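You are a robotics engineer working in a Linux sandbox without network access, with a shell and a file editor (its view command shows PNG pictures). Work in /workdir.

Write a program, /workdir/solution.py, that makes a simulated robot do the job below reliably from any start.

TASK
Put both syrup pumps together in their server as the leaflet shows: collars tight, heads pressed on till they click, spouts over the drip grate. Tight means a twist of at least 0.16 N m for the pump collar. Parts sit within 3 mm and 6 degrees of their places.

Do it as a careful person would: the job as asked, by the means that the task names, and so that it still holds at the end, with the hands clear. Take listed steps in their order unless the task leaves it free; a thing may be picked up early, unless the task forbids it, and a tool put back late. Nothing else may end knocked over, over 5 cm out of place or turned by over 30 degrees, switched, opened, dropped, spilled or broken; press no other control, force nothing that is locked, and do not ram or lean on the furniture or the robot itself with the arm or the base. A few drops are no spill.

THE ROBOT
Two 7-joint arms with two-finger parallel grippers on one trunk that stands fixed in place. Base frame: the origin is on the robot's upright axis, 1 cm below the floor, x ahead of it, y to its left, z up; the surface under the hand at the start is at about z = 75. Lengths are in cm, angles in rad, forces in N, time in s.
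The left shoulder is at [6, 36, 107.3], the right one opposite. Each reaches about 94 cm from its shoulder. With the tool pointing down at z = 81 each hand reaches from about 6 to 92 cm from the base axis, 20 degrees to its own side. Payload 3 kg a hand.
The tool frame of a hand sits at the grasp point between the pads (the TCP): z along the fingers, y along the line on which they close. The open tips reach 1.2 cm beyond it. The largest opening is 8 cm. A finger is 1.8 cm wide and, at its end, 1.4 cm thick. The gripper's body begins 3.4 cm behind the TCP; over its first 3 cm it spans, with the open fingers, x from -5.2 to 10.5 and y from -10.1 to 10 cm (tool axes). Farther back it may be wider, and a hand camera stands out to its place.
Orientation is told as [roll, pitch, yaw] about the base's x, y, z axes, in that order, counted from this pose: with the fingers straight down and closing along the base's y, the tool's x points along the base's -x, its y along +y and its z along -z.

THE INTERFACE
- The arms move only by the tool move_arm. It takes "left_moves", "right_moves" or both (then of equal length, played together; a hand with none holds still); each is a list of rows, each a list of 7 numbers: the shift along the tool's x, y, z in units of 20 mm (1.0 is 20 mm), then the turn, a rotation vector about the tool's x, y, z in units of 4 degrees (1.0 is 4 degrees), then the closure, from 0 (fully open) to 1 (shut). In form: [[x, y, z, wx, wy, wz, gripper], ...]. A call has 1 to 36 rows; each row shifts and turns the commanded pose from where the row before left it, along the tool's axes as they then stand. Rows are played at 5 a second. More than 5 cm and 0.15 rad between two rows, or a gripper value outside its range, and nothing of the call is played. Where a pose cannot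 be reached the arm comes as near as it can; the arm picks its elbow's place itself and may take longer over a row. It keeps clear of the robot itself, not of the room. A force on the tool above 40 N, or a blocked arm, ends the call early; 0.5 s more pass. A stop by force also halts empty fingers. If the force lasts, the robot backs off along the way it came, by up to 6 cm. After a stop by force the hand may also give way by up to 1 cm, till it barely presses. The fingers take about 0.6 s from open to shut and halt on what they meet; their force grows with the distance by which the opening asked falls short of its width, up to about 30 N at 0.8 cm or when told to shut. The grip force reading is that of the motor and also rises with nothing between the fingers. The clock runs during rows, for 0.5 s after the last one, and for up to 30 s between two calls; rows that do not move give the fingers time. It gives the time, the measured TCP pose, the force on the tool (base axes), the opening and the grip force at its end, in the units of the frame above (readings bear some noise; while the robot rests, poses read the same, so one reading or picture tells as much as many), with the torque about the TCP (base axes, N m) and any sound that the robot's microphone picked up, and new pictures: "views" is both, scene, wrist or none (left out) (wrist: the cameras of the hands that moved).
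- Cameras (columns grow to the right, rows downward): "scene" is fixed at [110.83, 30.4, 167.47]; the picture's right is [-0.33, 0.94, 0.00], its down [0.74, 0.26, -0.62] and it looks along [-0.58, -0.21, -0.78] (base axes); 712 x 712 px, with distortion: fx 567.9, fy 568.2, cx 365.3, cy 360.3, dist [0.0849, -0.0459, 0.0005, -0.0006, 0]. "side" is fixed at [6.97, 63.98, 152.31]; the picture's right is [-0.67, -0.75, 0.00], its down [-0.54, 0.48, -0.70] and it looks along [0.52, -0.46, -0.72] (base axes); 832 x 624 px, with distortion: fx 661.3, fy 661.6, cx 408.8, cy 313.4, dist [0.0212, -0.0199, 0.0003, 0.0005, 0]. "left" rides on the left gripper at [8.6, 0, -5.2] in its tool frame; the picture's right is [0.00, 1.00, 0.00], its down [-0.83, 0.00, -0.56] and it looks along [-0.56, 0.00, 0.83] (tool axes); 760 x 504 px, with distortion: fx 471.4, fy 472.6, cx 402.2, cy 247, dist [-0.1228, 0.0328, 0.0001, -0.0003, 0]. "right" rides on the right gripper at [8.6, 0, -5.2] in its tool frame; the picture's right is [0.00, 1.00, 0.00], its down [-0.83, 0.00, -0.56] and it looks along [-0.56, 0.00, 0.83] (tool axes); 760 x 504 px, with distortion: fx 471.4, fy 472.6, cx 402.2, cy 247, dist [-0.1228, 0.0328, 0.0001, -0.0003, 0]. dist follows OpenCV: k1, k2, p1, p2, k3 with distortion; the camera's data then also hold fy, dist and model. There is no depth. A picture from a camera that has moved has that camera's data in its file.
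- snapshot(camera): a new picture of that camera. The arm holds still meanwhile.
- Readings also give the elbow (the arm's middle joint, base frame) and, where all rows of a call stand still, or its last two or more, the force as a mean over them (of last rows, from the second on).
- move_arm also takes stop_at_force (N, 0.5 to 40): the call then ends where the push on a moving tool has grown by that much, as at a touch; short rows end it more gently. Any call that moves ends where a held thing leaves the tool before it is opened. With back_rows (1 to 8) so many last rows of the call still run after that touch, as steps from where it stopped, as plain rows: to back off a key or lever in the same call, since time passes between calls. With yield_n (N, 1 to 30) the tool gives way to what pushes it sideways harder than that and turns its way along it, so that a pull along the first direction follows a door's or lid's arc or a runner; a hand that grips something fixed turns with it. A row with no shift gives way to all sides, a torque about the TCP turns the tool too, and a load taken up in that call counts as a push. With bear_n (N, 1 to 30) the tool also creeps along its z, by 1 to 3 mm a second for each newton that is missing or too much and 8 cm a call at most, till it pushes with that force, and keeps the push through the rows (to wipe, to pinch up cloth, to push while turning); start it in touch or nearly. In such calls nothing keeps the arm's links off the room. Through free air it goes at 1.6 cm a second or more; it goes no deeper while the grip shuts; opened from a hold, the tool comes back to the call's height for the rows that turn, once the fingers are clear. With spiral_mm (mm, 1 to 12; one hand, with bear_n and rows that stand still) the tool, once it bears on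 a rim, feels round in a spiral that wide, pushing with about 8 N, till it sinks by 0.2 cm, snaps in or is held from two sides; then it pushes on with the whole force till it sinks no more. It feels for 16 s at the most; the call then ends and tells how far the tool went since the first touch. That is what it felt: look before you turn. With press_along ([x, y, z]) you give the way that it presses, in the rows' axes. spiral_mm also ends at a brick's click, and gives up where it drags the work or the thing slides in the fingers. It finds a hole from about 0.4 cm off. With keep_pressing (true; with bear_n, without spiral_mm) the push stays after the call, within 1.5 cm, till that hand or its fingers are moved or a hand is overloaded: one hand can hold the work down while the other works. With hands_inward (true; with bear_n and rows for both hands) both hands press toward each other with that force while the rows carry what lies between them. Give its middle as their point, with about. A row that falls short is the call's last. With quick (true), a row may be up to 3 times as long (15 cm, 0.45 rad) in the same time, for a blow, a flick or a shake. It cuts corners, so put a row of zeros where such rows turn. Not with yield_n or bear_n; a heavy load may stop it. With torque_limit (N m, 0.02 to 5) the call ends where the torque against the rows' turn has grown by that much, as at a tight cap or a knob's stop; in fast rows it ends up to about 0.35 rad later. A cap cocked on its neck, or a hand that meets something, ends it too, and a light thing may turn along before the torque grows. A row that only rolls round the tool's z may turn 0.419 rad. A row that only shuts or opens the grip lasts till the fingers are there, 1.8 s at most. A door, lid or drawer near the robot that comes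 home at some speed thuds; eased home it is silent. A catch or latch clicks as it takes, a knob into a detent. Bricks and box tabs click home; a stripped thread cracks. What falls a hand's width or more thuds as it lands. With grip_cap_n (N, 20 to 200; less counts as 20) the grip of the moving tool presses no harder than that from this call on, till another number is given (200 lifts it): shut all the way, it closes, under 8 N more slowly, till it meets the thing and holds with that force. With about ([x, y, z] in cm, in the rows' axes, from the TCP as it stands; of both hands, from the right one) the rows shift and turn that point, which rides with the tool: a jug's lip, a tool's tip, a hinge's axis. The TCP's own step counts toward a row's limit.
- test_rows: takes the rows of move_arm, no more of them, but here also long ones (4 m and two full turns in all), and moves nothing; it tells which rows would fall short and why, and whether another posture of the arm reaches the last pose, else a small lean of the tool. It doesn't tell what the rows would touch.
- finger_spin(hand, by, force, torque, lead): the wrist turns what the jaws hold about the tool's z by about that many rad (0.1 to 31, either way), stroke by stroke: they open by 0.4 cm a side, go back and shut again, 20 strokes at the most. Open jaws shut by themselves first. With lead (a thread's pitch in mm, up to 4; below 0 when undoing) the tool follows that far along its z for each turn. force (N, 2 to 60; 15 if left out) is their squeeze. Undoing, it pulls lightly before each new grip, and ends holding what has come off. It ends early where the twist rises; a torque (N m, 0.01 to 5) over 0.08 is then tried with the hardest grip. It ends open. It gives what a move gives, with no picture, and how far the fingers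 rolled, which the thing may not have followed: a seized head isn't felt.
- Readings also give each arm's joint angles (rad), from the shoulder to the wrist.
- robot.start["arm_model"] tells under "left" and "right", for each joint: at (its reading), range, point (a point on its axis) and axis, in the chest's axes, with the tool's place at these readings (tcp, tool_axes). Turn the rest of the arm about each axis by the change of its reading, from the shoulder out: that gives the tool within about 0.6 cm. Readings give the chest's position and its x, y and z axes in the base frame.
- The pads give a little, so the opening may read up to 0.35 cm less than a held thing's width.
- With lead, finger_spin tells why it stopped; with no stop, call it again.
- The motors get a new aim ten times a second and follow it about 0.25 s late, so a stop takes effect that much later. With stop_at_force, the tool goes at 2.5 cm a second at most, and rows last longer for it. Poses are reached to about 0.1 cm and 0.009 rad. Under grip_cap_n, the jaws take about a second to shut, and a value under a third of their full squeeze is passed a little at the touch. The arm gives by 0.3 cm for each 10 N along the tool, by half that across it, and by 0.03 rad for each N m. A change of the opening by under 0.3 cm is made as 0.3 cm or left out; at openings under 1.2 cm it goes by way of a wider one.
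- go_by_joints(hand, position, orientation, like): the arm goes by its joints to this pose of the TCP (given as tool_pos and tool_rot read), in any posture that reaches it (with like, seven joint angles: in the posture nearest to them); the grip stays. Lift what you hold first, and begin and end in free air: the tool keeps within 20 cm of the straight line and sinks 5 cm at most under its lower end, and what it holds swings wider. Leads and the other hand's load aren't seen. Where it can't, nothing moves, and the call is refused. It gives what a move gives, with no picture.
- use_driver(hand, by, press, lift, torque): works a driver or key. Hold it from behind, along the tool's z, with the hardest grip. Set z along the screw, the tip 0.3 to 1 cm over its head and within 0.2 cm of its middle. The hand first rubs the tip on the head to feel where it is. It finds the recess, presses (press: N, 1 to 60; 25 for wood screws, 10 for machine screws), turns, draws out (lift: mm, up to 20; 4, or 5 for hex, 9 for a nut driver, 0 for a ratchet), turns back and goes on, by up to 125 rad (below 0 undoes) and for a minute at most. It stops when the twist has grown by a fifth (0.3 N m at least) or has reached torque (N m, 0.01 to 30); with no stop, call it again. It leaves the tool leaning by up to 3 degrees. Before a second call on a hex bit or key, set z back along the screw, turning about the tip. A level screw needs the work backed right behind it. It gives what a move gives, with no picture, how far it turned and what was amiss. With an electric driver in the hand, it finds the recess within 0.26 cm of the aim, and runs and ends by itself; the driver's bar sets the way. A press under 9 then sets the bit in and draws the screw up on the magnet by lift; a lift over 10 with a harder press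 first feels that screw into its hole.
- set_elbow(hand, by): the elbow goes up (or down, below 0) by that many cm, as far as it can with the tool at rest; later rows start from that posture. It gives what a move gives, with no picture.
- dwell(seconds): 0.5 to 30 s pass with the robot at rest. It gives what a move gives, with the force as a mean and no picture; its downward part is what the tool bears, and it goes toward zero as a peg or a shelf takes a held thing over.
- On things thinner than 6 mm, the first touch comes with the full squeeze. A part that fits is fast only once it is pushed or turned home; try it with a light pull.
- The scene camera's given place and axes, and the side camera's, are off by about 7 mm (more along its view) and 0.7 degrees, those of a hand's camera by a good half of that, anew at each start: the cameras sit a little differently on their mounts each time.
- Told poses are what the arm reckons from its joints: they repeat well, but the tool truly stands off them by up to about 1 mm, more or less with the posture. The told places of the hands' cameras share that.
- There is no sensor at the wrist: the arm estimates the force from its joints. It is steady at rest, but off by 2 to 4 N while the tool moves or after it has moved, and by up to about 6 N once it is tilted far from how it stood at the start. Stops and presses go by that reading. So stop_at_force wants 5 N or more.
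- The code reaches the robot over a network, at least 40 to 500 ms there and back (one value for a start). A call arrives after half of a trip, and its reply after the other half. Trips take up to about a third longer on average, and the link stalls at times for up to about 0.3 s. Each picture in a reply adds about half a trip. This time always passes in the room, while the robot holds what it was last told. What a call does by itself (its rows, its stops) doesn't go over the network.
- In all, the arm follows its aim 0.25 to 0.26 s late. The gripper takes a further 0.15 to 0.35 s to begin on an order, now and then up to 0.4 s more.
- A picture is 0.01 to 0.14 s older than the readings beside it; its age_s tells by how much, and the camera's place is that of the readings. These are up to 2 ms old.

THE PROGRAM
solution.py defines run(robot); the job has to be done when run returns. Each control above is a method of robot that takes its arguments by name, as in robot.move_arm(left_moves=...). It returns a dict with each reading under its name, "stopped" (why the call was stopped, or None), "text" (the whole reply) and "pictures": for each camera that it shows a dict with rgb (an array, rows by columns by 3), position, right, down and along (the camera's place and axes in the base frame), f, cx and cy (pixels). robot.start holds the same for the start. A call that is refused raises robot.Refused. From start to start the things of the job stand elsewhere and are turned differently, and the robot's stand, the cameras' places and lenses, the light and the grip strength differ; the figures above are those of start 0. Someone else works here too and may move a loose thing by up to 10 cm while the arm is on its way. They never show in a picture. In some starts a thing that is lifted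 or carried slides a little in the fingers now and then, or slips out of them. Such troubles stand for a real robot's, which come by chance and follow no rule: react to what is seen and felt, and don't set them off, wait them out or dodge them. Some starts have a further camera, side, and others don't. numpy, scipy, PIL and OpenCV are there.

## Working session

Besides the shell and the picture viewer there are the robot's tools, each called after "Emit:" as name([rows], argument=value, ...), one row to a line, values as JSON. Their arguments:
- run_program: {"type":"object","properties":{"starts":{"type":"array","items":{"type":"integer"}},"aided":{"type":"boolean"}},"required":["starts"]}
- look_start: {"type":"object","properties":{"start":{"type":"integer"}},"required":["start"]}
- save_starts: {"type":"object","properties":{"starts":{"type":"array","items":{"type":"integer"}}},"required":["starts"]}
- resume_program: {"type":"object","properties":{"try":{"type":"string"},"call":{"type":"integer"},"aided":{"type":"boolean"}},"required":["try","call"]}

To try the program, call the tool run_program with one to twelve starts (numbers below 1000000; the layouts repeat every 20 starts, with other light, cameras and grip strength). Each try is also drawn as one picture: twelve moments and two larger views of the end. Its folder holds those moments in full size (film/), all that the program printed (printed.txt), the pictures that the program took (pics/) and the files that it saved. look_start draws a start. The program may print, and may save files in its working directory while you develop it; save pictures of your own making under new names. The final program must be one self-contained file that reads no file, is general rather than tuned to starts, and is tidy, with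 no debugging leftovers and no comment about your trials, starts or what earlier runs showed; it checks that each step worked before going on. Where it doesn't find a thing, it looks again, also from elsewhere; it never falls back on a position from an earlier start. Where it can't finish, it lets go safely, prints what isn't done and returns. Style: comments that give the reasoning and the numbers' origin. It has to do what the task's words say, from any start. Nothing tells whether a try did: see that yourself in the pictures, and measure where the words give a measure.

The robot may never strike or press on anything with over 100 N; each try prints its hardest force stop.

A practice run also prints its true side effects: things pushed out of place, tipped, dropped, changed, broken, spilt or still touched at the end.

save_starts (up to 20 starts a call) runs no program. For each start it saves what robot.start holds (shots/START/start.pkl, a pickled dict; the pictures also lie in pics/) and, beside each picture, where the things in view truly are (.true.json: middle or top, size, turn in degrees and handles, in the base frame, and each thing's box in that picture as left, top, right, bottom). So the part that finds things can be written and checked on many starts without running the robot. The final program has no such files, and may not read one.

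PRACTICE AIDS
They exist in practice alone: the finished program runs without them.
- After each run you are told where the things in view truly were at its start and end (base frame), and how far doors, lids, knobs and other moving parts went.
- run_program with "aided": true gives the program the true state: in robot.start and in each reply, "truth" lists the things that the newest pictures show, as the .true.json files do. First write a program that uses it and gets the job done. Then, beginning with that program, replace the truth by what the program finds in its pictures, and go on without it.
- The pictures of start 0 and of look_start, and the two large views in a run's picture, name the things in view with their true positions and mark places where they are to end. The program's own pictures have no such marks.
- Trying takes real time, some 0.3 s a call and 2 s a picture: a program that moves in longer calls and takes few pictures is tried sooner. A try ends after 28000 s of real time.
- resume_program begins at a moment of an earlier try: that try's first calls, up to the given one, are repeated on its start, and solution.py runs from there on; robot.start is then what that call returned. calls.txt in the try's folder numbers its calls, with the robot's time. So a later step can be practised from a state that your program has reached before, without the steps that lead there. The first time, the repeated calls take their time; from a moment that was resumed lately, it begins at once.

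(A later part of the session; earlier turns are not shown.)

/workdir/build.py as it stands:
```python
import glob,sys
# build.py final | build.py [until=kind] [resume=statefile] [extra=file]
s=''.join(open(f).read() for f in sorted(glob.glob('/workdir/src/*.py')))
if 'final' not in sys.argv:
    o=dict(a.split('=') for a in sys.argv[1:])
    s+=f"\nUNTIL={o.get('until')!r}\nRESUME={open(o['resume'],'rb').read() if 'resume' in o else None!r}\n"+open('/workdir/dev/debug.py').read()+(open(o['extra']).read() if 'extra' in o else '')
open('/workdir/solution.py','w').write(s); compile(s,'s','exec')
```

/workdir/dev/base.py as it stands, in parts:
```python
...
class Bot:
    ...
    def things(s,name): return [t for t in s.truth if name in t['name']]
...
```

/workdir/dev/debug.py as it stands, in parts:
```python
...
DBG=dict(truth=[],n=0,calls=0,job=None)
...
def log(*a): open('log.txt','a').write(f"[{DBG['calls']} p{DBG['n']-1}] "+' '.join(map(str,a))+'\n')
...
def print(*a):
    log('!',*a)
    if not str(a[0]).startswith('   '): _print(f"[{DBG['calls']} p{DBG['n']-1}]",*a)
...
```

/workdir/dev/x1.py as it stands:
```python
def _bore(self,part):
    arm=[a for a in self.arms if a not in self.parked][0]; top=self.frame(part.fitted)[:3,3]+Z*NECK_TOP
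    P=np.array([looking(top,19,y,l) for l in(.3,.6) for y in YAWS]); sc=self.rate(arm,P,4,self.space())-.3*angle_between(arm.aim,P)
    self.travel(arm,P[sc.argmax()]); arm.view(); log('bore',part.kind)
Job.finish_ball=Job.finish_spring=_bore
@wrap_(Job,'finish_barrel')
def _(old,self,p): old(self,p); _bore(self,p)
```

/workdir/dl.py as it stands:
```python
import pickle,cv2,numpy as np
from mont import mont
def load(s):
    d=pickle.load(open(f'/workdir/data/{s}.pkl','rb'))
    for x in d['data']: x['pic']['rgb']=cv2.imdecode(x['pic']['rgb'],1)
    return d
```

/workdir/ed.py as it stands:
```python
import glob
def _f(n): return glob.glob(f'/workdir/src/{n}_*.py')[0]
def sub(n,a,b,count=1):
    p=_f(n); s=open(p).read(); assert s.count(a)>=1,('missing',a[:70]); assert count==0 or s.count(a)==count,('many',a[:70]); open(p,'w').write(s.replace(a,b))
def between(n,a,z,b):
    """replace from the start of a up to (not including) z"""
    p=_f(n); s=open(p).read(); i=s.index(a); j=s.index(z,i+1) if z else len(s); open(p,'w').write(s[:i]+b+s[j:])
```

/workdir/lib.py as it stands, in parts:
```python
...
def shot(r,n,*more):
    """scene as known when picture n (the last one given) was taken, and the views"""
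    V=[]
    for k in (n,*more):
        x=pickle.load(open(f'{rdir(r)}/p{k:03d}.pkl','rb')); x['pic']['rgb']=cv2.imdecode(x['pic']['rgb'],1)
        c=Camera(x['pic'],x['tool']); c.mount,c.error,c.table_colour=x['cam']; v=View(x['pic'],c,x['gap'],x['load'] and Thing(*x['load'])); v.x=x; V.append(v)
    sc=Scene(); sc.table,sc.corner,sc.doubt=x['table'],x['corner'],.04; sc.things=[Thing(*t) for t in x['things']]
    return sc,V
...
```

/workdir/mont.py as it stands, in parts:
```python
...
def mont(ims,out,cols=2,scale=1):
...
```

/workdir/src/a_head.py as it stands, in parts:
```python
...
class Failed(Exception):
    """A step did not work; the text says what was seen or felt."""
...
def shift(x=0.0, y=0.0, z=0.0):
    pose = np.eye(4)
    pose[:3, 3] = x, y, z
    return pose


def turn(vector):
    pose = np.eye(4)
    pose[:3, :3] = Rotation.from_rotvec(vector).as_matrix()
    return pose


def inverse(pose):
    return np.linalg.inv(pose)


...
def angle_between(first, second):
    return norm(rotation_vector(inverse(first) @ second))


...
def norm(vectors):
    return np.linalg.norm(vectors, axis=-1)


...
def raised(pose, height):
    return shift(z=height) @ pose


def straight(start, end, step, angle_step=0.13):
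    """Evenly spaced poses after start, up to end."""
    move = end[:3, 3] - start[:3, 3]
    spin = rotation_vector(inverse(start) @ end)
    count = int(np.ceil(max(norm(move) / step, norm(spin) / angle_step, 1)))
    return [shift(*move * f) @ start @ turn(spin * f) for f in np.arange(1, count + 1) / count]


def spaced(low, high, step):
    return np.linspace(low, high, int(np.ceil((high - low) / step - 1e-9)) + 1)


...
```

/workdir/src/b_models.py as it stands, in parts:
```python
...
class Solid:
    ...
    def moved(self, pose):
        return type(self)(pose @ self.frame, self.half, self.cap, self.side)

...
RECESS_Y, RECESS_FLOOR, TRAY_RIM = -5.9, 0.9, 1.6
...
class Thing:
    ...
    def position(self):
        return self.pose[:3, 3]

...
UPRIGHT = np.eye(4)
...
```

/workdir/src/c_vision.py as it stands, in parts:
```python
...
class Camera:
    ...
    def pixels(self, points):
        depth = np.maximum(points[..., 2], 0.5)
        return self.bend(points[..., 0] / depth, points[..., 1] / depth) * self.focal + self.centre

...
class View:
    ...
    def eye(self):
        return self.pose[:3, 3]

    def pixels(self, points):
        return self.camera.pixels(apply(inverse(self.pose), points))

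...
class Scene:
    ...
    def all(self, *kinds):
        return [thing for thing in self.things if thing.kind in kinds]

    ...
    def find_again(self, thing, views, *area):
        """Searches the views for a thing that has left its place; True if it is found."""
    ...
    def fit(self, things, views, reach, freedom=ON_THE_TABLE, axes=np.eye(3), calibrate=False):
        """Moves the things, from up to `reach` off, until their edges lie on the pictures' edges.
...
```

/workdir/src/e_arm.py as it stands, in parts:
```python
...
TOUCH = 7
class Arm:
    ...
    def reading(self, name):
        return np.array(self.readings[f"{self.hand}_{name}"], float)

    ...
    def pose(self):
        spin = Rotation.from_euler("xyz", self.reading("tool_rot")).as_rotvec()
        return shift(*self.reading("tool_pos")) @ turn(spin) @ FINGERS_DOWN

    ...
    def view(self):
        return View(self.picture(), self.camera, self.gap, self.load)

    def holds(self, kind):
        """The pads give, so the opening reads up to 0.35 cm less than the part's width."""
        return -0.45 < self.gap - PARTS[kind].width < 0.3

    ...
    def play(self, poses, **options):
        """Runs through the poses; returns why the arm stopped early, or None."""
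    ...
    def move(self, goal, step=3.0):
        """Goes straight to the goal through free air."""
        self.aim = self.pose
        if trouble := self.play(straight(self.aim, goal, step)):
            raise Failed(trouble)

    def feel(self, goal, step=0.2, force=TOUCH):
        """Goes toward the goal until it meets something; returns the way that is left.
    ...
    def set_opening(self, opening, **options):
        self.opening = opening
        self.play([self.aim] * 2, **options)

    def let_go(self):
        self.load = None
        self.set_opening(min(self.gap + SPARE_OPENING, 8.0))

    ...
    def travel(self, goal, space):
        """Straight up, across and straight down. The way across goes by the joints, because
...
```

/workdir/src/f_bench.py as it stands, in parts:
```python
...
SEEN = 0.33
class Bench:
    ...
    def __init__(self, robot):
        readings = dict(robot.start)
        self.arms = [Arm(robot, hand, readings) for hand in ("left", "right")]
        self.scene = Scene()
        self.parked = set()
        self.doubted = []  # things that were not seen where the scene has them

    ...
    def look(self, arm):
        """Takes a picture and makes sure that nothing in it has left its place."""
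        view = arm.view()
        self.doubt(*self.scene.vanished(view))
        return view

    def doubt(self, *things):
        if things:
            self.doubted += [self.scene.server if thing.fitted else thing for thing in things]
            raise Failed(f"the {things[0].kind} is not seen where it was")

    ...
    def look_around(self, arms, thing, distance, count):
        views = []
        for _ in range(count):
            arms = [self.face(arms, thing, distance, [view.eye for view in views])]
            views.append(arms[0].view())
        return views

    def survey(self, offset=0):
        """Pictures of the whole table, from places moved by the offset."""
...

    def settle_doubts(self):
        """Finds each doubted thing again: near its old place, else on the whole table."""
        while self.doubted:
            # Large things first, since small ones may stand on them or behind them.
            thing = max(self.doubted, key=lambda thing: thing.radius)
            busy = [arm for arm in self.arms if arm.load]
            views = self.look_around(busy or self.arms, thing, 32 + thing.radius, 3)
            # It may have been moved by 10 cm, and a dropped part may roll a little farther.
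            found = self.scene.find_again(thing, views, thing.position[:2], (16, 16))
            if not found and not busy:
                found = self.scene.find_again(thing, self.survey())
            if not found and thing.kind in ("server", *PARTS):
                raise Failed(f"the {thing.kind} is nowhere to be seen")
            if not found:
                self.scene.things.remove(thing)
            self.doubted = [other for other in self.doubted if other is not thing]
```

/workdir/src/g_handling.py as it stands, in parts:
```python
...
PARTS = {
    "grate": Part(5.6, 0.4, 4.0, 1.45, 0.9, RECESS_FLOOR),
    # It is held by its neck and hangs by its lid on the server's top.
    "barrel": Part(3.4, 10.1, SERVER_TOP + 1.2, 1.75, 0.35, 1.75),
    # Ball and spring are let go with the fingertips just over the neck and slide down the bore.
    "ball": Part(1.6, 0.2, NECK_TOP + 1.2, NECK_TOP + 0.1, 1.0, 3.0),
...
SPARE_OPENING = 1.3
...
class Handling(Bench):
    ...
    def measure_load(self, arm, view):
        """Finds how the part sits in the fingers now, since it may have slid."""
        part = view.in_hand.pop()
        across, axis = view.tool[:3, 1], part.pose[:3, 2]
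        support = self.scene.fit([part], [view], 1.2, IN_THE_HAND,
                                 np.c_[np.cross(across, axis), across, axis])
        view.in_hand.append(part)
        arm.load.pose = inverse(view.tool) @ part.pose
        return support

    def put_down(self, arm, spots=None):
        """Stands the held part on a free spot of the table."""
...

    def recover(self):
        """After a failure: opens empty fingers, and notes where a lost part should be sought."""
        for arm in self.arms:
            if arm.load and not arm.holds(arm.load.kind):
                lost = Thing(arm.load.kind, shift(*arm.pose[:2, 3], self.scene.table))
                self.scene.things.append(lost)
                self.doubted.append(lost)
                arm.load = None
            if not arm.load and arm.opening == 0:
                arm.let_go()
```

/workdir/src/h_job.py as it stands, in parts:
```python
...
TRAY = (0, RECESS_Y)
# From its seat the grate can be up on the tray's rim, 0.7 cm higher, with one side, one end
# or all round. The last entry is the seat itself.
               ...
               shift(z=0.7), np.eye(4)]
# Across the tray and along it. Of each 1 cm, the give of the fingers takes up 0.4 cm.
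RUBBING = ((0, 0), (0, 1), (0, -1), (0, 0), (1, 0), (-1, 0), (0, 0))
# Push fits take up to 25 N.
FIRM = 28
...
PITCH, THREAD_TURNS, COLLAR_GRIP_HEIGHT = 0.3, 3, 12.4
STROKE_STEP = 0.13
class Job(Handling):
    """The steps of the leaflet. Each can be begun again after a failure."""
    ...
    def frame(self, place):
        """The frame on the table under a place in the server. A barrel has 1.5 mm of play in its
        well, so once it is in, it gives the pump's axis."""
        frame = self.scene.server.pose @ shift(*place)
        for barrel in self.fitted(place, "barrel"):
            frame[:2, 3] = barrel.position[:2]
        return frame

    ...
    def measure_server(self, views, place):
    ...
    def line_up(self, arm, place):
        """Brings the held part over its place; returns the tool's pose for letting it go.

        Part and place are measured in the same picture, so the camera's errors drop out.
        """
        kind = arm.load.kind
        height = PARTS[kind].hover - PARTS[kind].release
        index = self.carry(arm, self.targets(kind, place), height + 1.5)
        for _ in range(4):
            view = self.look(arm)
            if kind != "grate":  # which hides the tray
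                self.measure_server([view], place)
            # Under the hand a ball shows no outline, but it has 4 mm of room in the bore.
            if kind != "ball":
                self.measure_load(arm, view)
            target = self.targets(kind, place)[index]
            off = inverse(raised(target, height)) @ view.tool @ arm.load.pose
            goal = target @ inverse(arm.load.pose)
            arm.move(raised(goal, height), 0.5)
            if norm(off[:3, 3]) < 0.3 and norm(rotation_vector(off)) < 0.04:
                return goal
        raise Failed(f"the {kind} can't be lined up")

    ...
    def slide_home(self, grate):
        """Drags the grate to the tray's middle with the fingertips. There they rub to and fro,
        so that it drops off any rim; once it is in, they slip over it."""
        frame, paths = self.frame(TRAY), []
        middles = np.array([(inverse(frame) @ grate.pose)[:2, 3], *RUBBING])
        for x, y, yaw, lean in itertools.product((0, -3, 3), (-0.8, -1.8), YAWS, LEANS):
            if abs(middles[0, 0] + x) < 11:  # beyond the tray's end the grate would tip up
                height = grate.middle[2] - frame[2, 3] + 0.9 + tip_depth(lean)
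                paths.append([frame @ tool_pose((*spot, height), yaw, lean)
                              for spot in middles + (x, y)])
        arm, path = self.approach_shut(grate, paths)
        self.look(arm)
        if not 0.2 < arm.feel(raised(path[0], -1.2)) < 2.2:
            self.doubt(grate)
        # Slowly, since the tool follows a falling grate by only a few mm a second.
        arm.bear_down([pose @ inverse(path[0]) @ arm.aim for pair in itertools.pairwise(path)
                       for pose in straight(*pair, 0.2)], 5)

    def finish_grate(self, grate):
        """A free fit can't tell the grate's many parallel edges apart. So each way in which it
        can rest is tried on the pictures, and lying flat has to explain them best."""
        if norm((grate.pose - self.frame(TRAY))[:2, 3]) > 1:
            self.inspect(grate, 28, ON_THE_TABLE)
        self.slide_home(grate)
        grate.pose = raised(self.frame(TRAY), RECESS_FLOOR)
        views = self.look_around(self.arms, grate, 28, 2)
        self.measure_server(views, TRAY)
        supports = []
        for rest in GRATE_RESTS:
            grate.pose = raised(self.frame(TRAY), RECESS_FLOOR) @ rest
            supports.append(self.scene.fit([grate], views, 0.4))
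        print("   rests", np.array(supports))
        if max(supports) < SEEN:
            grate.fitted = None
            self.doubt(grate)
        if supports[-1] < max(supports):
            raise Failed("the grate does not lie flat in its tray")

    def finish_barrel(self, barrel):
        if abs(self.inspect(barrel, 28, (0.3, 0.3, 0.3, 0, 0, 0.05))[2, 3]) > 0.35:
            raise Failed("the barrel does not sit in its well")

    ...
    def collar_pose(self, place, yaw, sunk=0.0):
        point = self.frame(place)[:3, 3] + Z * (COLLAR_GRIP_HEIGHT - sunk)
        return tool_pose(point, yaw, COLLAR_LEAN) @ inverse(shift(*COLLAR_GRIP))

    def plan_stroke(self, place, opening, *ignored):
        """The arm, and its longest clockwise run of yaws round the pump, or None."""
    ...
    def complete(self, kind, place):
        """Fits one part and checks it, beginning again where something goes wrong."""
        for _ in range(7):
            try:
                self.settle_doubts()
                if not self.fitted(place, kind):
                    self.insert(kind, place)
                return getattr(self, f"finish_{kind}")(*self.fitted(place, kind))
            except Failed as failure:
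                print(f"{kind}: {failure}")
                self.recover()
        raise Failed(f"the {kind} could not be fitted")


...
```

```bash
cd /workdir && grep -h " load " runs/015_start0/log.txt | cut -c1-150; python3 - <<'EOF'
from lib import *
ims=[]
for n in (43,50,55,60):
    sc,(v,)=shot('017',n); b=min([t for t in sc.all('barrel') if t.fitted],key=lambda t:norm(t.position[:2]-v.eye[:2]))
    c=v.pixels(b.position+Z*11.6)[0]; ims.append(cv2.resize(cv2.getRectSubPix(v.rgb[...,::-1].copy(),(130,130),tuple(c.tolist())),(380,380),interpolation=cv2.INTER_CUBIC)); print(v.eye-b.position)
for n in (54,59,63,64):
    sc,(v,)=shot('017',n); ims.append(v.rgb[60:440,210:590,::-1].copy())
mont(ims,'v/a.png',4,1)
EOF
```

```text
[47 p18] load grate 0.66 [-0.07 -0.1  -0.29] a0.0 t6/3 -> [-0.17 -0.02  0.16] a-0.6 t6/5
[49 p19] load grate 0.66 [-0.1   0.04  0.17] a0.3 t4/3 -> [-0.1   0.03  0.19] a0.4 t4/3
[142 p45] load barrel 0.81 [-0.04  0.07  0.08] a0.0 t0/0 -> [-0.05  0.1   0.05] a-0.1 t0/0
[144 p46] load barrel 0.81 [-0.04  0.15  0.06] a-0.0 t0/1 -> [-0.04  0.15  0.06] a-0.0 t0/1
[214 p71] load barrel 0.82 [-0.02  0.14 -0.77] a0.1 t0/0 -> [0.01 0.15 0.06] a0.0 t0/0
[-1.33  5.52 30.2 ]
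[-2.73  4.96 30.23]
[-3.72  3.78 29.9 ]
[-5.34  0.08 29.95]
```

View /workdir/v/a.png

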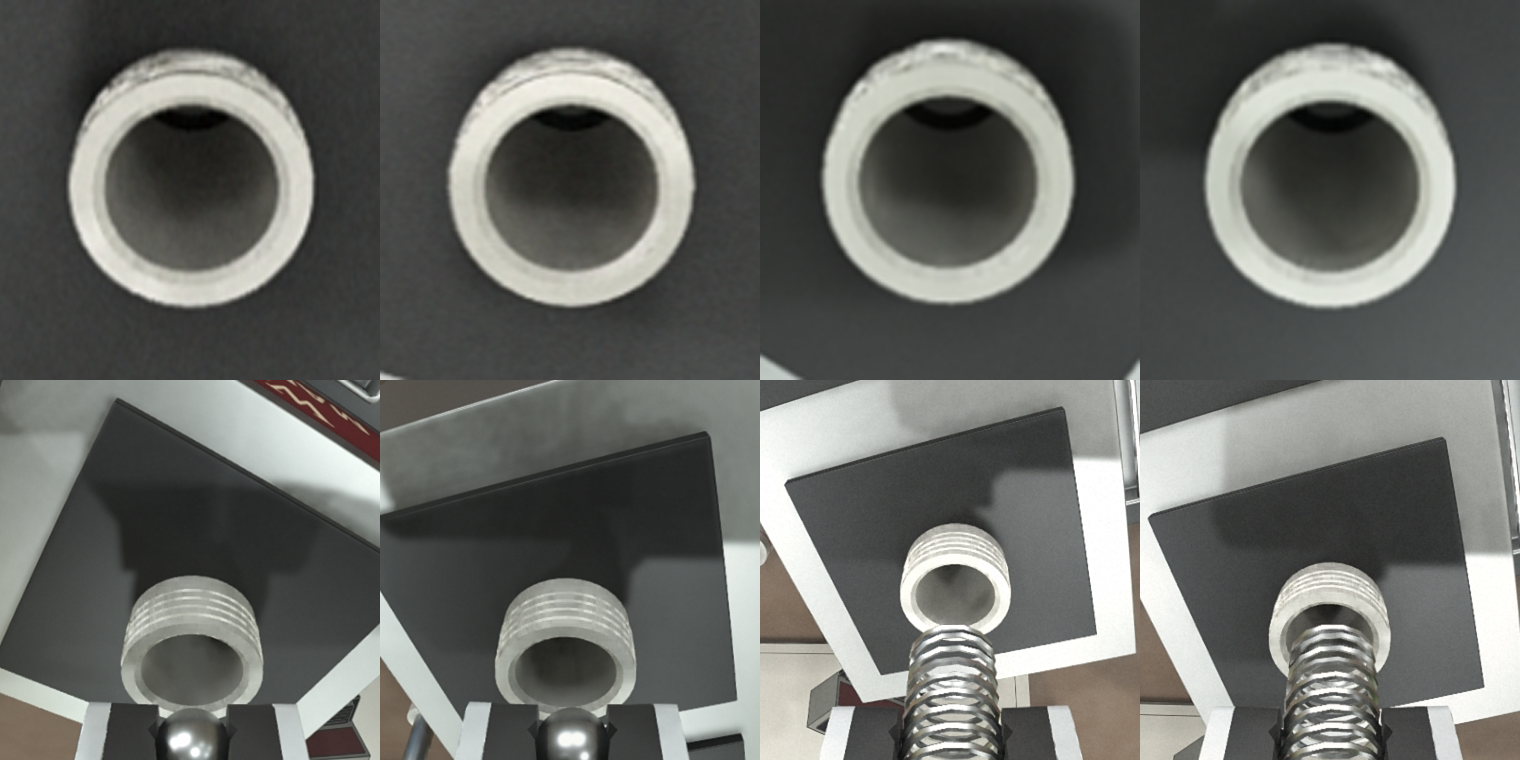

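```bash
cd /workdir && cat > e1.py <<'EOF'
from ed import *
sub('h','''# Across the tray and along it. Of each 1 cm, the give of the fingers takes up 0.4 cm.
RUBBING = ((0, 0), (0, 1), (0, -1), (0, 0), (1, 0), (-1, 0), (0, 0))
''','')
sub('h','''        middles = np.array([(inverse(frame) @ grate.pose)[:2, 3], *RUBBING])
''','''        begin = (inverse(frame) @ grate.pose)[:2, 3]
        # The fingers give by 0.4 cm and slip by up to a quarter of the way, so they go farther.
        end = -np.sign(begin[0]) - 0.3 * begin[0]
        middles = np.array([begin] + [(end, y) for y in (0, 1, -1, 0.4)])
''')
sub('h','for pose in straight(*pair, 0.2)], 5)','for pose in straight(*pair, 0.2)], TOUCH)')
between('h','        supports = []\n','    def finish_barrel','''        fits = []
        for rest in GRATE_RESTS:
            grate.pose = raised(self.frame(TRAY), RECESS_FLOOR) @ rest
            fits.append((self.scene.fit([grate], views, 0.4), rest is UPRIGHT, grate.pose))
        print("   rests", np.array([fit[0] for fit in fits]))
        support, seated, grate.pose = max(fits, key=lambda fit: fit[0])
        if support < SEEN:
            grate.fitted = None
            self.doubt(grate)
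        if not seated:
            raise Failed("the grate does not lie flat in its tray")

''')
between('h','# From its seat the grate','# Push fits','''# The grate lies in its seat, or else up on the tray's rim, 0.7 cm higher: all round, with one
# side or with one end.
GRATE_RESTS = ([UPRIGHT, shift(z=0.7)]
               + [shift(0, 0.35 * side, 0.35) @ turn(X * 0.125 * side) for side in (-1, 1)]
               + [shift(x, 0, 0.35) @ turn(Y * -0.035 * np.sign(x)) for x in np.arange(-2.5, 3)])
''')
sub('h','''            # Under the hand a ball shows no outline, but it has 4 mm of room in the bore.
            if kind != "ball":
                self.measure_load(arm, view)
''','''            self.measure_load(arm, view)
''')
sub('g','''        part = view.in_hand.pop()
''','''        if arm.load.kind in ("ball", "spring"):
            return  # from so near they show no plain outline, but they have room in the bore
        part = view.in_hand.pop()
''')
# recovery
s=open('src/f_bench.py').read(); i=s.index('    def settle_doubts'); open('src/f_bench.py','w').write(s[:i]+'\n')
between('g','    def recover(self)',None,'''    def seek(self, thing):
        """Finds a doubted thing again: near its old place, else on the whole table."""
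        busy = [arm for arm in self.arms if arm.load]
        views = self.look_around(busy or self.arms, thing, 32 + thing.radius, 3)
        # It may have been moved by 10 cm, and a dropped part may roll a little farther.
        if self.scene.find_again(thing, views, thing.position[:2], (16, 16)):
            return
        for arm in busy:
            self.put_down(arm)
        if not self.scene.find_again(thing, self.survey()):
            if thing.kind in ("server", *PARTS):
                raise Failed(f"the {thing.kind} is nowhere to be seen")
            self.scene.things.remove(thing)

    def recover(self):
        """After a failure: finds what was lost or moved. Where nothing was, the grip may be at
        fault, so a held part is put down to be taken anew."""
        for arm in self.arms:
            if arm.load and not arm.holds(arm.load.kind):
                lost = Thing(arm.load.kind, shift(*arm.pose[:2, 3], self.scene.table))
                self.scene.things.append(lost)
                self.doubted.add(lost)
                arm.load = None
            if arm.load and not self.doubted:
                self.put_down(arm)
            if not arm.load and arm.opening == 0:
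                arm.let_go()
        # Large things first, since small ones may stand on them or behind them.
        for thing in sorted(self.doubted, key=lambda thing: -thing.radius):
            self.seek(thing)
            self.doubted.remove(thing)


''')
sub('f','self.doubted = []  #','self.doubted = set()  #')
sub('f','self.doubted += [self.scene.server if thing.fitted else thing for thing in things]','self.doubted |= {self.scene.server if thing.fitted else thing for thing in things}')
sub('h','''        for _ in range(7):
            try:
                self.settle_doubts()
''','''        for attempt in range(7):
            try:
                if attempt:
                    self.recover()
''')
sub('h','''                print(f"{kind}: {failure}")
                self.recover()
''','''                print(f"{kind}: {failure}")
''')
EOF
python3 e1.py; sed -i 's/looking(top,19,y,l)/looking(top+Z*19,0,y,l)/' dev/x1.py; python3 build.py extra=dev/x1.py resume=runs/017_start0/state156.pkl
```

```text
(no output)
```

Emit:
resume_program(try="017_start0", call=156, aided=true)

```text
start 0: the program ran to its end; ended at 1453 s after 534 calls; force stops 2, the hardest at 43 N; side effects: none; picture: runs/018_start0/film.png
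truly, at the start (base frame, cm): syrup server middle [59.6, 9.2, 80.5], turned -168.0 degrees; drip grate middle [38.2, 4.5, 75.8], turned -94.0 degrees; pump barrel middle [67.1, 34.1, 80.7], turned -98.0 degrees; valve ball middle [63.7, -32.4, 75.7], turned 148.0 degrees; pump spring middle [40.9, -26.5, 77.2], turned 114.0 degrees; pump plunger middle [69.9, -5.6, 79.3], turned -154.0 degrees; pump barrel middle [60.7, 49.0, 80.7], turned -14.0 degrees; valve ball middle [74.5, -28.7, 75.7], turned -138.0 degrees; pump spring middle [37.4, -17.0, 77.2], turned 60.0 degrees; pump plunger middle [60.4, -19.9, 80.1], turned -174.0 degrees; pump collar middle [51.8, 27.7, 76.0], turned -71.0 degrees; pump head middle [41.1, 29.0, 76.3], turned 32.0 degrees; pump collar middle [48.9, 41.5, 76.0], turned -90.0 degrees; pump head middle [45.3, 49.5, 76.3], turned -105.0 degrees; drying board middle [55.2, -13.5, 75.9], turned -84.0 degrees; syrup pump leaflet middle [88.7, -10.6, 88.2], turned -93.0 degrees
truly, at the end (base frame, cm): syrup server middle [59.6, 9.2, 80.5], turned -168.0 degrees; drip grate middle [58.3, 14.9, 76.7], turned 12.0 degrees; pump barrel middle [65.9, 6.8, 82.5], turned -168.0 degrees; valve ball middle [65.9, 6.9, 78.8], turned -155.0 degrees; pump plunger middle [54.9, 4.5, 89.0], turned -158.0 degrees; pump barrel middle [54.9, 4.5, 82.5], turned 12.0 degrees; valve ball middle [54.9, 4.6, 78.8], turned 93.0 degrees; pump spring middle [55.0, 4.5, 82.4], turned 57.0 degrees; pump plunger middle [65.9, 6.8, 89.1], turned -141.0 degrees; pump collar middle [65.9, 6.8, 87.7], turned -77.0 degrees; pump head middle [65.2, 11.0, 93.5], turned -170.0 degrees; pump collar middle [54.9, 4.5, 87.7], turned -96.0 degrees; pump head middle [54.0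, 8.6, 93.4], turned -168.0 degrees; breakfast box right front ear middle [43.3, -66.7, 75.1], turned to -0.0 degrees (shut 90.0, open 0.0); breakfast box right side middle [43.4, -78.5, 75.1], turned to 0.0 degrees (shut 90.0, open 0.0)
truly, parts that move: breakfast box inner wall turns from 90 (shut) to 0 (open) degrees: 0 at the start, 0 to 0 on the way, 0 at the end; breakfast box right front ear turns from 90 (shut) to 0 (open) degrees: -0 at the start, -0 to -0 on the way, -0 at the end; breakfast box right side turns from 90 (shut) to 0 (open) degrees: 0 at the start, 0 to 0 on the way, 0 at the end; breakfast box wall top turns from 90 (shut) to 0 (open) degrees: -0 at the start, -0 to -0 on the way, -0 at the end
[176 p38] plunger: the arm fell short
[185 p39] plunger: the arm fell short
[194 p40] plunger: the arm fell short
[484 p65] head: the arm fell short
[493 p66] head: the arm fell short
[532 p72] Both pumps are put together.
```

```bash
cd /workdir && awk '/===== plunger/{f=1} f' runs/018_start0/log.txt | grep -v "grip20 \|torq0.45.*gap [0-9.]*  *$\|server \[" | cut -c1-190 | sed 's/  */ /g' | head -150
```

```text
[117 p28] ===== plunger (-5.6, 3.7) 585.4
[117 p28] pick plunger right [ 60.37 -19.8 75.67] lean 0.0 
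[128 p30] . r stop7 z 8.68 off [ 0.06 -0.09 0.08] F [-1.8 0.8 0.2] gap 2.74 
[129 p30] . r grip200 z 8.67 off [ 0.06 -0.09 0.07] F [-1.7 0.7 0.3] gap 1.37 
[129 p30] picked plunger [-0.03 0.08 0.03] a0.0 t0/0 30.2
[133 p31] load plunger 0.78 [-0.05 -0.09 0.12] a0.0 t0/0 -> [-0.09 0.04 -0.02] a0.0 t0/0
[135 p32] load plunger 0.81 [-0.05 0.03 -0.04] a0.0 t0/0 -> [-0.08 0.04 0. ] a0.0 t0/0
[137 p32] . r stop7 z 20.83 off [0.08 0.02 3.31] F [-0.7 1.5 0.6] gap 1.37 STOP 9 /23 
[138 p32] . r stop7 z 20.73 off [0.1 0.01 3.21] F [-0.9 1. -0.7] gap 1.37 STOP 5 /17 
[139 p32] . r bear28 z 19.68 off [ 0.09 -0.16 -1.05] F [ 2. -1.7 6.5] gap 1.37 
[146 p33] . r stop28 z 19.81 off [0.1 0.1 1.56] F [-5.1 -2.6 25.2] gap 0.0 the arm fell short [ 0.62 0.71 0.01 1.34 -0.01 1.08 1.41]
[147 p33] . r stop28 z 19.8 off [0.27 0.18 1.55] F [-1.3 0.4 4.2] gap 0.0 stopped in row 7 (right hand): the force on the tool passed its limit at 43 N (the readings are from after the
[148 p33] press plunger 0.05
[148 p33] ===== plunger (5.6, 3.7) 656.5
[148 p33] pick plunger right [69.91 -5.49 74.87] lean 0.0 
[156 p35] . r stop7 z 7.74 off [-0.02 -0. -0.06] F [-2. 1.5 -0.1] gap 2.69 
[157 p35] . r grip200 z 7.77 off [-0.02 0.02 -0.03] F [-2.1 1.5 0.2] gap 1.37 
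[157 p35] picked plunger [-0.21 0.07 0.03] a0.0 t0/0 30.4
[161 p36] load plunger 0.78 [-0.15 -0.07 0.03] a0.0 t0/0 -> [-0.11 0.05 -0.09] a0.0 t0/1
[163 p37] load plunger 0.77 [-0.18 0.05 -0.03] a0.0 t1/0 -> [-0.14 0.05 -0.09] a0.0 t1/0
[165 p37] . r stop7 z 20.58 off [-0.04 0.01 3.25] F [-2. 0.7 -1.3] gap 1.37 STOP 9 /23 
[166 p37] . r stop7 z 20.54 off [-0.02 0.03 3.21] F [-1.8 0.8 -1.2] gap 1.37 STOP 4 /17 
[167 p37] . r bear28 z 17.42 off [-0.09 0.08 -3.12] F [-2.3 1.5 0.8] gap 1.37 stopped in row 5 (right hand): it sank and bears again, or is held from two sides; the commanded pose is 
[174 p38] . r stop28 z 19.81 off [-0.01 0.1 1.56] F [-0.9 0.7 0.4] gap 0.0 STOP 28/28 
[175 p38] . r stop28 z 19.81 off [0.07 0.14 1.56] F [-6. -2.4 26.9] gap 0.0 the arm fell short [ 0.64 0.39 0.06 1.87 -0.03 0.87 -1.12]
[176 p38] . r z 21.19 off [-0.08 -0.06 -1.62] F [-1. -0.4 -0.6] gap 0.0 the arm fell short [ 0.64 0.37 0.06 1.86 -0.03 0.91 -1.12]
[176 p38] ! plunger: the arm fell short
[183 p39] . r stop28 z 19.81 off [0.03 0.07 1.56] F [0. 1.5 2.1] gap 0.0 STOP 28/28 
[184 p39] . r stop28 z 19.8 off [0.02 0.08 1.55] F [-4.2 -3.3 27.5] gap 0.0 the arm fell short [ 0.7 0.39 -0.01 1.87 0.01 0.87 -1.14]
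[185 p39] . r z 21.22 off [-0.01 -0.05 -1.58] F [-2. 1.3 -1.1] gap 0.0 the arm fell short [ 0.7 0.37 -0.01 1.85 0. 0.92 -1.14]
[185 p39] ! plunger: the arm fell short
[192 p40] . r stop28 z 19.81 off [ 0.13 -0. 1.56] F [-0.9 1.3 1.6] gap 0.0 STOP 28/28 
[193 p40] . r stop28 z 19.8 off [0.18 0.04 1.55] F [-5.4 -3.5 27.4] gap 0.0 the arm fell short [ 0.68 0.39 0.01 1.87 -0.01 0.87 -1.14]
[194 p40] . r z 21.18 off [-0.08 -0.04 -1.62] F [-1. 0.8 -0.8] gap 0.0 the arm fell short [ 0.68 0.37 0.01 1.86 -0.01 0.91 -1.14]
[194 p40] ! plunger: the arm fell short
[201 p41] . r stop28 z 19.84 off [0.07 0.09 1.59] F [-0.1 1.3 2.2] gap 0.0 STOP 28/28 
[202 p41] . r stop28 z 19.84 off [0.02 0.11 1.59] F [-1.6 -0.3 4. ] gap 0.0 STOP 8 /8 
[203 p41] press plunger 0.09
[203 p41] ===== collar (-5.6, 3.7) 757.4
[203 p41] pick collar right [51.75 27.83 74.87] lean 0.0 
[211 p43] . r stop7 z 1.6 off [-0.08 -0.07 -0. ] F [-1.1 0.9 0.4] gap 5.88 
[212 p43] . r grip200 z 1.61 off [-0.08 -0.08 0.01] F [-0.8 0.6 0.2] gap 4.59 
[212 p43] picked collar [-0.12 0.02 0.03] a0.0 t0/0 29.8
[216 p44] load collar 0.46 [-0.14 -0.07 0.07] a0.0 t0/0 -> [-0.09 0.02 -0.06] a0.0 t0/4
[218 p45] load collar 0.45 [ 0. 0.05 -0.01] a0.0 t4/0 -> [ 0.02 0.08 -0.02] a0.0 t4/1
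[220 p45] . r stop7 z 15.61 off [-0.02 0.03 0.14] F [-1.1 1.4 -0.6] gap 4.59 
[226 p47] inspect collar [0. 0. 0.94] [0. 0. 2.88] [0.08 0. 0.01] a0.0 t0/0 [12.63 14.83]
[235 p48] . l stop7 z 13.64 off [ 0.07 -0. -0. ] F [1.7 2. 0.4] gap 5.88 
[239 p48] ! stroke 1.57 0.25 0.14 
[243 p48] . l torq0.45 z 13.6 off [0.01 0.04 0.03] F [ 2.2 -0.6 -0.2] gap 4.56 STOP 12/12 
[245 p48] ! stroke 1.43 0.48 0.0 stopped in row 12 (left hand): the torque grew by the amount
[250 p48] ! stroke 1.56 0.73 -0.06 
[255 p48] ! stroke 1.56 0.97 0.03 
[260 p48] ! stroke 1.56 1.22 -0.04 
[265 p48] ! stroke 1.56 1.47 0.07 
[270 p48] ! stroke 1.56 1.72 0.02 
[275 p48] ! stroke 1.56 1.97 0.01 
[280 p48] ! stroke 1.56 2.22 0.03 
[285 p48] ! stroke 1.57 2.47 -0.03 
[290 p48] ! stroke 1.56 2.72 0.0 
[294 p48] . l torq0.45 z 13.57 off [-0.08 0.18 0. ] F [1.3 2.8 0.7] gap 4.45 STOP 8 /12 
[296 p48] ! stroke 0.98 2.87 0.01 stopped in row 8 (left hand): the torque grew by the amount 
[300 p48] . l torq0.45 z 13.66 off [-0.03 0.2 0.09] F [1.1 0.4 0.6] gap 4.54 STOP 9 /12 
[302 p48] ! stroke 0.92 3.02 0.28 stopped in row 9 (left hand): the torque grew by the amount 
[306 p48] . l torq0.45 z 13.59 off [-0.04 0.11 0.02] F [1.3 2.7 0.7] gap 4.56 STOP 9 /12 
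[308 p48] ! stroke 1.02 3.18 0.19 stopped in row 9 (left hand): the torque grew by the amount 
[312 p48] . l torq0.45 z 13.62 off [ 0.04 -0.04 0.05] F [ 2.7 2.1 -0.7] gap 4.54 STOP 12/12 
[314 p48] ! stroke 1.45 3.41 -0.04 stopped in row 12 (left hand): the torque grew by the amount
[318 p48] . l torq0.45 z 13.64 off [ 0.05 -0.04 0.07] F [ 1.3 -0.6 0.2] gap 4.54 STOP 12/12 
[320 p48] ! stroke 1.48 3.65 0.33 stopped in row 12 (left hand): the torque grew by the amount
[328 p50] inspect collar [0. 0. 0.06] [0. 0. 2.88] [ 0.04 -0.05 0.03] a0.0 t0/0 [11.73 13.93]
[328 p50] ===== collar (5.6, 3.7) 1011.5
[328 p50] pick collar left [48.76 41.55 74.87] lean 0.2 
[338 p52] . l stop7 z 1.83 off [-0. -0.05 0.07] F [0.5 0.5 0.3] gap 5.85 
[339 p52] . l grip200 z 1.84 off [ 0.02 -0.02 0.08] F [1.3 1.1 1.4] gap 4.42 
[339 p52] picked collar [-0.12 -0.05 0.05] a0.0 t0/0 30.6
[343 p53] load collar 0.73 [ 0.03 -0.08 0.1 ] a0.0 t1/0 -> [ 0.02 -0.05 0. ] a0.0 t1/0
[345 p54] load collar 0.76 [0.04 0.04 0. ] a0.0 t1/0 -> [0.04 0.04 0.01] a0.0 t1/0
[347 p54] . l stop7 z 15.67 off [ 0.02 -0. -0.08] F [0.6 1.1 1.3] gap 4.42 
[353 p56] inspect collar [ 0. -0. 0.89] [0. 0. 2.88] [ 0.03 -0.07 -0.04] a0.0 t0/0 [12.63 14.83]
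[359 p57] . l stop7 z 13.67 off [-0. 0.04 0.03] F [ 0.1 -0.1 0.4] gap 5.74 
[363 p57] ! stroke 2.09 0.33 -0.01 
[368 p57] ! stroke 2.08 0.66 -0.07 
[373 p57] ! stroke 2.08 0.99 -0.04 
[378 p57] ! stroke 2.09 1.33 0.02 
[383 p57] ! stroke 2.08 1.66 0.0 
[388 p57] ! stroke 2.08 1.99 -0.01 
[393 p57] ! stroke 2.09 2.32 -0.03 
[398 p57] ! stroke 2.09 2.65 0.22 
[403 p57] ! stroke 2.08 2.99 0.11 
[407 p57] . l torq0.45 z 13.59 off [ 0.34 -0.48 0.05] F [-1.8 1. 2.3] gap 4.51 STOP 3 /16 
[409 p57] ! stroke 0.16 3.01 0.21 stopped in row 3 (left hand): the torque grew by the amount 
[414 p57] ! stroke 2.09 3.34 0.05 
[422 p58] . l stop7 z 13.72 off [ 0.01 -0.01 0.08] F [-1.6 -1.5 0.3] gap 5.8 
[426 p58] ! stroke 2.08 3.68 0.08 
[431 p58] ! stroke 2.08 4.01 -0.09 
[435 p58] . l torq0.45 z 13.55 off [ 0.37 -0.53 0.01] F [-2.3 -0.4 2. ] gap 4.54 STOP 3 /16 
[437 p58] ! stroke 0.17 4.03 0.24 stopped in row 3 (left hand): the torque grew by the amount 
[442 p58] ! stroke 2.08 4.37 0.18 
[446 p58] . l torq0.45 z 13.51 off [ 0.3 -0.41 -0.03] F [-1.3 -0.5 -0.1] gap 4.54 STOP 3 /16 
[448 p58] ! stroke 0.2 4.4 0.32 stopped in row 3 (left hand): the torque grew by the amount 
[456 p60] inspect collar [-0. 0. 0.05] [0. 0. 2.88] [ 0.11 -0. 0.02] a0.0 t0/0 [11.73 13.93]
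[456 p60] ===== head (-5.6, 3.7) 1279.3
[456 p60] pick head right [38.78 32.63 74.87] lean 0.0 
[464 p62] . r stop7 z 1.71 off [-0.04 0.01 -0.09] F [-1. 1.1 0.9] gap 4.68 
[465 p62] . r grip200 z 1.72 off [-0.05 0.01 -0.08] F [-1.2 1. 0.8] gap 3.36 
[465 p62] picked head [-0.11 0.04 0.03] a0.2 t1/0 30.0
[469 p63] load head 0.81 [-0.09 -0.07 0.01] a-0.1 t1/0 -> [-0.06 -0.01 -0.16] a1.2 t1/1
[471 p64] load head 0.88 [-0.06 0.04 -0.12] a0.9 t1/0 -> [-0.05 0.04 -0.12] a0.8 t1/0
[473 p64] . r stop7 z 19.62 off [ 0.1 -0.02 0.9 ] F [-2.1 0.3 0. ] gap 3.36 STOP 11/12 
[474 p64] . r stop7 z 19.57 off [0.12 0. 0.85] F [-2.7 0.1 0.6] gap 3.36 STOP 4 /5 
[475 p64] . r bear28 z 18.98 off [-0.07 -0.18 -0.59] F [-2.3 0.7 -1. ] gap 3.36 snap stopped in row 5 (right hand): it sank and bears again, or is held from two sides; the commanded pose
[482 p65] . r stop28 z 21.29 off [0.03 0.02 1.69] F [-1. 1.1 2. ] gap 0.0 STOP 28/28 
[483 p65] . r stop28 z 21.27 off [0.08 0.06 1.67] F [-3.1 0.2 25.7] gap 0.0 the arm fell short [ 0.63 0.69 -0.01 1.34 0. 1.1 1.4 ]
[484 p65] . r z 22.46 off [-0.13 -0.05 -1.81] F [-1.6 1.1 -1.9] gap 0.0 the arm fell short [ 0.63 0.68 -0.01 1.32 0. 1.14 1.41]
[484 p65] ! head: the arm fell short
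[491 p66] . r stop28 z 21.29 off [0.09 0.1 1.69] F [-0.7 1.3 2.6] gap 0.0 STOP 28/28 
[492 p66] . r stop28 z 21.27 off [0.1 0.11 1.67] F [-4.3 -2. 27.3] gap 0.0 the arm fell short [ 0.62 0.7 -0.01 1.33 0.01 1.11 1.4 ]
[493 p66] . r z 22.44 off [-0.12 -0.04 -1.83] F [-2.4 2.5 -0.3] gap 0.0 the arm fell short [ 0.62 0.68 -0.01 1.32 0.01 1.14 1.4 ]
[493 p66] ! head: the arm fell short
[500 p67] . r stop28 z 21.26 off [0.13 0.07 1.66] F [-5.7 -0.8 27.5] gap 0.0 the arm fell short [ 0.63 0.7 -0.01 1.33 0. 1.1 1.4 ]
[501 p67] . r stop28 z 21.29 off [0.28 0.12 1.69] F [-2.4 1.5 6.9] gap 0.28 stopped in row 6 (right hand): the force on the tool passed its limit at 43 N (the readings are from after t
[502 p67] press head 0.19
[502 p67] ===== head (5.6, 3.7) 1374.0
[502 p67] pick head left [49.27 48.42 74.87] lean 0.2 
[512 p69] . l stop7 z 1.99 off [-0.06 0.01 0.03] F [-0.1 2. 0.2] gap 4.73 
[513 p69] . l grip200 z 1.98 off [-0.05 0.01 0.02] F [0.3 2.2 0.1] gap 3.33 
[513 p69] picked head [-0.04 0.03 0.02] a-0.3 t1/0 29.5
[517 p70] load head 0.89 [-0.01 0.04 0.09] a-0.1 t1/0 -> [ 0.08 0.06 -0.1 ] a0.2 t1/1
[519 p71] load head 0.85 [ 0.09 -0.01 -0.18] a-0.3 t1/0 -> [ 0.04 -0.01 -0.18] a-0.3 t1/1
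[521 p71] . l stop7 z 19.91 off [ 0.03 -0. 0.91] F [ 1.6 1.3 -0.5] gap 3.33 STOP 11/12 
[522 p71] . l stop7 z 19.85 off [0.06 0.02 0.85] F [-1.1 1.1 -1.1] gap 3.33 STOP 4 /5 
[523 p71] . l bear28 z 19.25 off [ 0.3 0.13 -0.6 ] F [0. 0.7 3.1] gap 3.33 snap stopped in row 5 (left hand): it sank and bears again, or is held from two sides; the commanded pose is 
[530 p72] . l stop28 z 21.23 off [ 0.15 -0.1 1.63] F [1.3 0.2 1.7] gap 0.0 STOP 28/28 
[531 p72] . l stop28 z 21.23 off [ 0.11 -0.07 1.63] F [0.4 0.8 2.4] gap 0.0 STOP 9 /9 
[532 p72] press head 0.13
[532 p72] ! Both pumps are put together.
```

```bash
cd /workdir && python3 - <<'EOF'
from lib import *
import re
ims=[]
for n in [int(m) for m in re.findall(r'p(\d+)\] bore',open('runs/018_start0/log.txt').read())]:
    sc,(v,)=shot('018',n); b=min([t for t in sc.all('barrel') if t.fitted],key=lambda t:norm(t.position[:2]-v.eye[:2]))
    c=v.pixels(b.position+Z*11.6)[0]; ims.append(cv2.resize(cv2.getRectSubPix(v.rgb[...,::-1].copy(),(100,100),tuple(c.tolist())),(300,300),interpolation=cv2.INTER_CUBIC))
mont(ims,'v/a.png',5,1)
EOF
```

```text
(no output)
```

View /workdir/v/a.png

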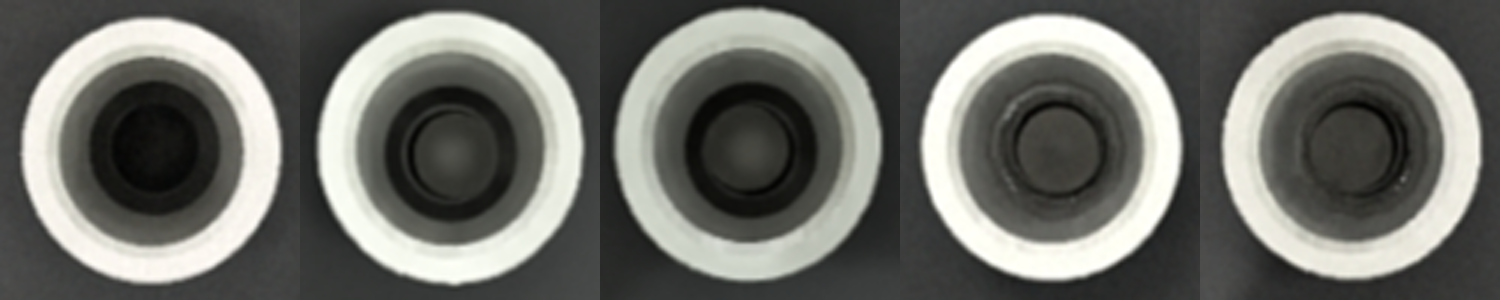

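```bash
cd /workdir && cat > dev/x3.py <<'EOF'
def fc(self, collar):
    place, opening = collar.fitted, PARTS["collar"].width + SPARE_OPENING
    arm, yaws = self.plan_stroke(place, opening); turned=0
    self.travel(arm, raised(self.collar_pose(place, yaws[0]), 8)); arm.set_opening(opening); self.measure_server([self.look(arm)], place)
    arm.feel(self.collar_pose(place, yaws[0]), 0.5)
    def stroke(cap,lim,step=1):
        arm.move(self.collar_pose(place, yaws[0])); arm.set_opening(0, grip_cap_n=cap); begin=arm.pose; g=arm.reading('grip_force'); t0=arm.reading('ft_torque')[2]
        ys=spaced(yaws[-1],yaws[0],STROKE_STEP*step+1e-4)[::-1][1:37]
        st=arm.play([self.collar_pose(place, yaw, (yaws[0] - yaw) / (2 * np.pi) * PITCH) for yaw in ys], torque_limit=lim)
        a=angle_between(begin, arm.pose); t=arm.reading('ft_torque')[2]; txt=arm.readings['text']; arm.let_go(); t2=arm.reading('ft_torque')[2]; arm.aim=arm.pose
        arm.play([self.collar_pose(place, yaw) for yaw in spaced(yaws[0] - a, yaws[0], STROKE_STEP)])
        log('S',cap,lim,step,'g',g,'a',round(a,2),round((turned+a)/6.28,2),'T',t0,t,t2,st and st[:17])
        if st and not DBG.get('said'): DBG['said']=1; log('TXT',txt.replace('\n',' | '))
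        return a
    k=0
    while turned<6.28*3.05 and k<24: turned+=stroke(20,(.15,.2,.25,.3)[k%4]); k+=1
    for cap in (20,25,200):
        for lim,step in ((.3,1),(.4,1),(.4,.25),(.5,1)): stroke(cap,lim,step)
Job.finish_collar=fc
EOF
python3 build.py extra=dev/x3.py until=head resume=runs/018_start0/state203.pkl; grep -n "" runs/018_start0/calls.txt | sed -n '1,3p;358,361p' | cut -c1-150
```

```text
1:1 0.2 s snapshot
2:2 0.5 s snapshot
3:3 2.7 s go_by_joints
358:358 756.4 s move_arm
359:359 757.4 s move_arm
360:360 761.1 s go_by_joints
361:361 762.8 s move_arm
```

Emit:
resume_program(try="018_start0", call=359, aided=true)

```text
start 0: the program ran to its end; ended at 1387 s after 326 calls; force stops 1, the hardest at 43 N; side effects: none; picture: runs/019_start0/film.png
truly, at the start (base frame, cm): syrup server middle [59.6, 9.2, 80.5], turned -168.0 degrees; drip grate middle [38.2, 4.5, 75.8], turned -94.0 degrees; pump barrel middle [67.1, 34.1, 80.7], turned -98.0 degrees; valve ball middle [63.7, -32.4, 75.7], turned 148.0 degrees; pump spring middle [40.9, -26.5, 77.2], turned 114.0 degrees; pump plunger middle [69.9, -5.6, 79.3], turned -154.0 degrees; pump barrel middle [60.7, 49.0, 80.7], turned -14.0 degrees; valve ball middle [74.5, -28.7, 75.7], turned -138.0 degrees; pump spring middle [37.4, -17.0, 77.2], turned 60.0 degrees; pump plunger middle [60.4, -19.9, 80.1], turned -174.0 degrees; pump collar middle [51.8, 27.7, 76.0], turned -71.0 degrees; pump head middle [41.1, 29.0, 76.3], turned 32.0 degrees; pump collar middle [48.9, 41.5, 76.0], turned -90.0 degrees; pump head middle [45.3, 49.5, 76.3], turned -105.0 degrees; drying board middle [55.2, -13.5, 75.9], turned -84.0 degrees; syrup pump leaflet middle [88.7, -10.6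, 88.2], turned -93.0 degrees
truly, at the end (base frame, cm): syrup server middle [59.6, 9.2, 80.5], turned -168.0 degrees; drip grate middle [58.3, 14.9, 76.7], turned 12.0 degrees; pump barrel middle [65.7, 6.8, 82.5], turned -169.0 degrees; pump plunger middle [54.9, 4.5, 86.2], turned -160.0 degrees; pump barrel middle [54.8, 4.5, 82.5], turned 11.0 degrees; pump spring middle [37.1, -10.2, 76.0], turned -63.0 degrees; pump plunger middle [65.7, 6.8, 89.1], turned -145.0 degrees; pump collar middle [65.7, 6.8, 87.7], turned -79.0 degrees; pump head middle [41.1, 29.0, 76.3], turned 32.0 degrees; pump collar middle [54.8, 4.5, 87.7], turned -85.0 degrees; pump head middle [45.3, 49.5, 76.3], turned -105.0 degrees; breakfast box right front ear middle [43.3, -66.7, 75.1], turned to -0.0 degrees (shut 90.0, open 0.0); breakfast box right side middle [43.4, -78.5, 75.1], turned to 0.0 degrees (shut 90.0, open 0.0)
truly, parts that move: breakfast box right front ear turns from 90 (shut) to 0 (open) degrees: -0 at the start, -0 to -0 on the way, -0 at the end; breakfast box right side turns from 90 (shut) to 0 (open) degrees: 0 at the start, 0 to 0 on the way, 0 at the end; breakfast box wall top turns from 90 (shut) to 0 (open) degrees: -0 at the start, -0 to -0 on the way, -0 at the end; breakfast box inner wall turns from 90 (shut) to 0 (open) degrees: 0 at the start, 0 to 0 on the way, 0 at the end
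[176 p8] collar: the collar is no longer between the fingers
[323 p16] Stopped: until. Not done: head, head.
```

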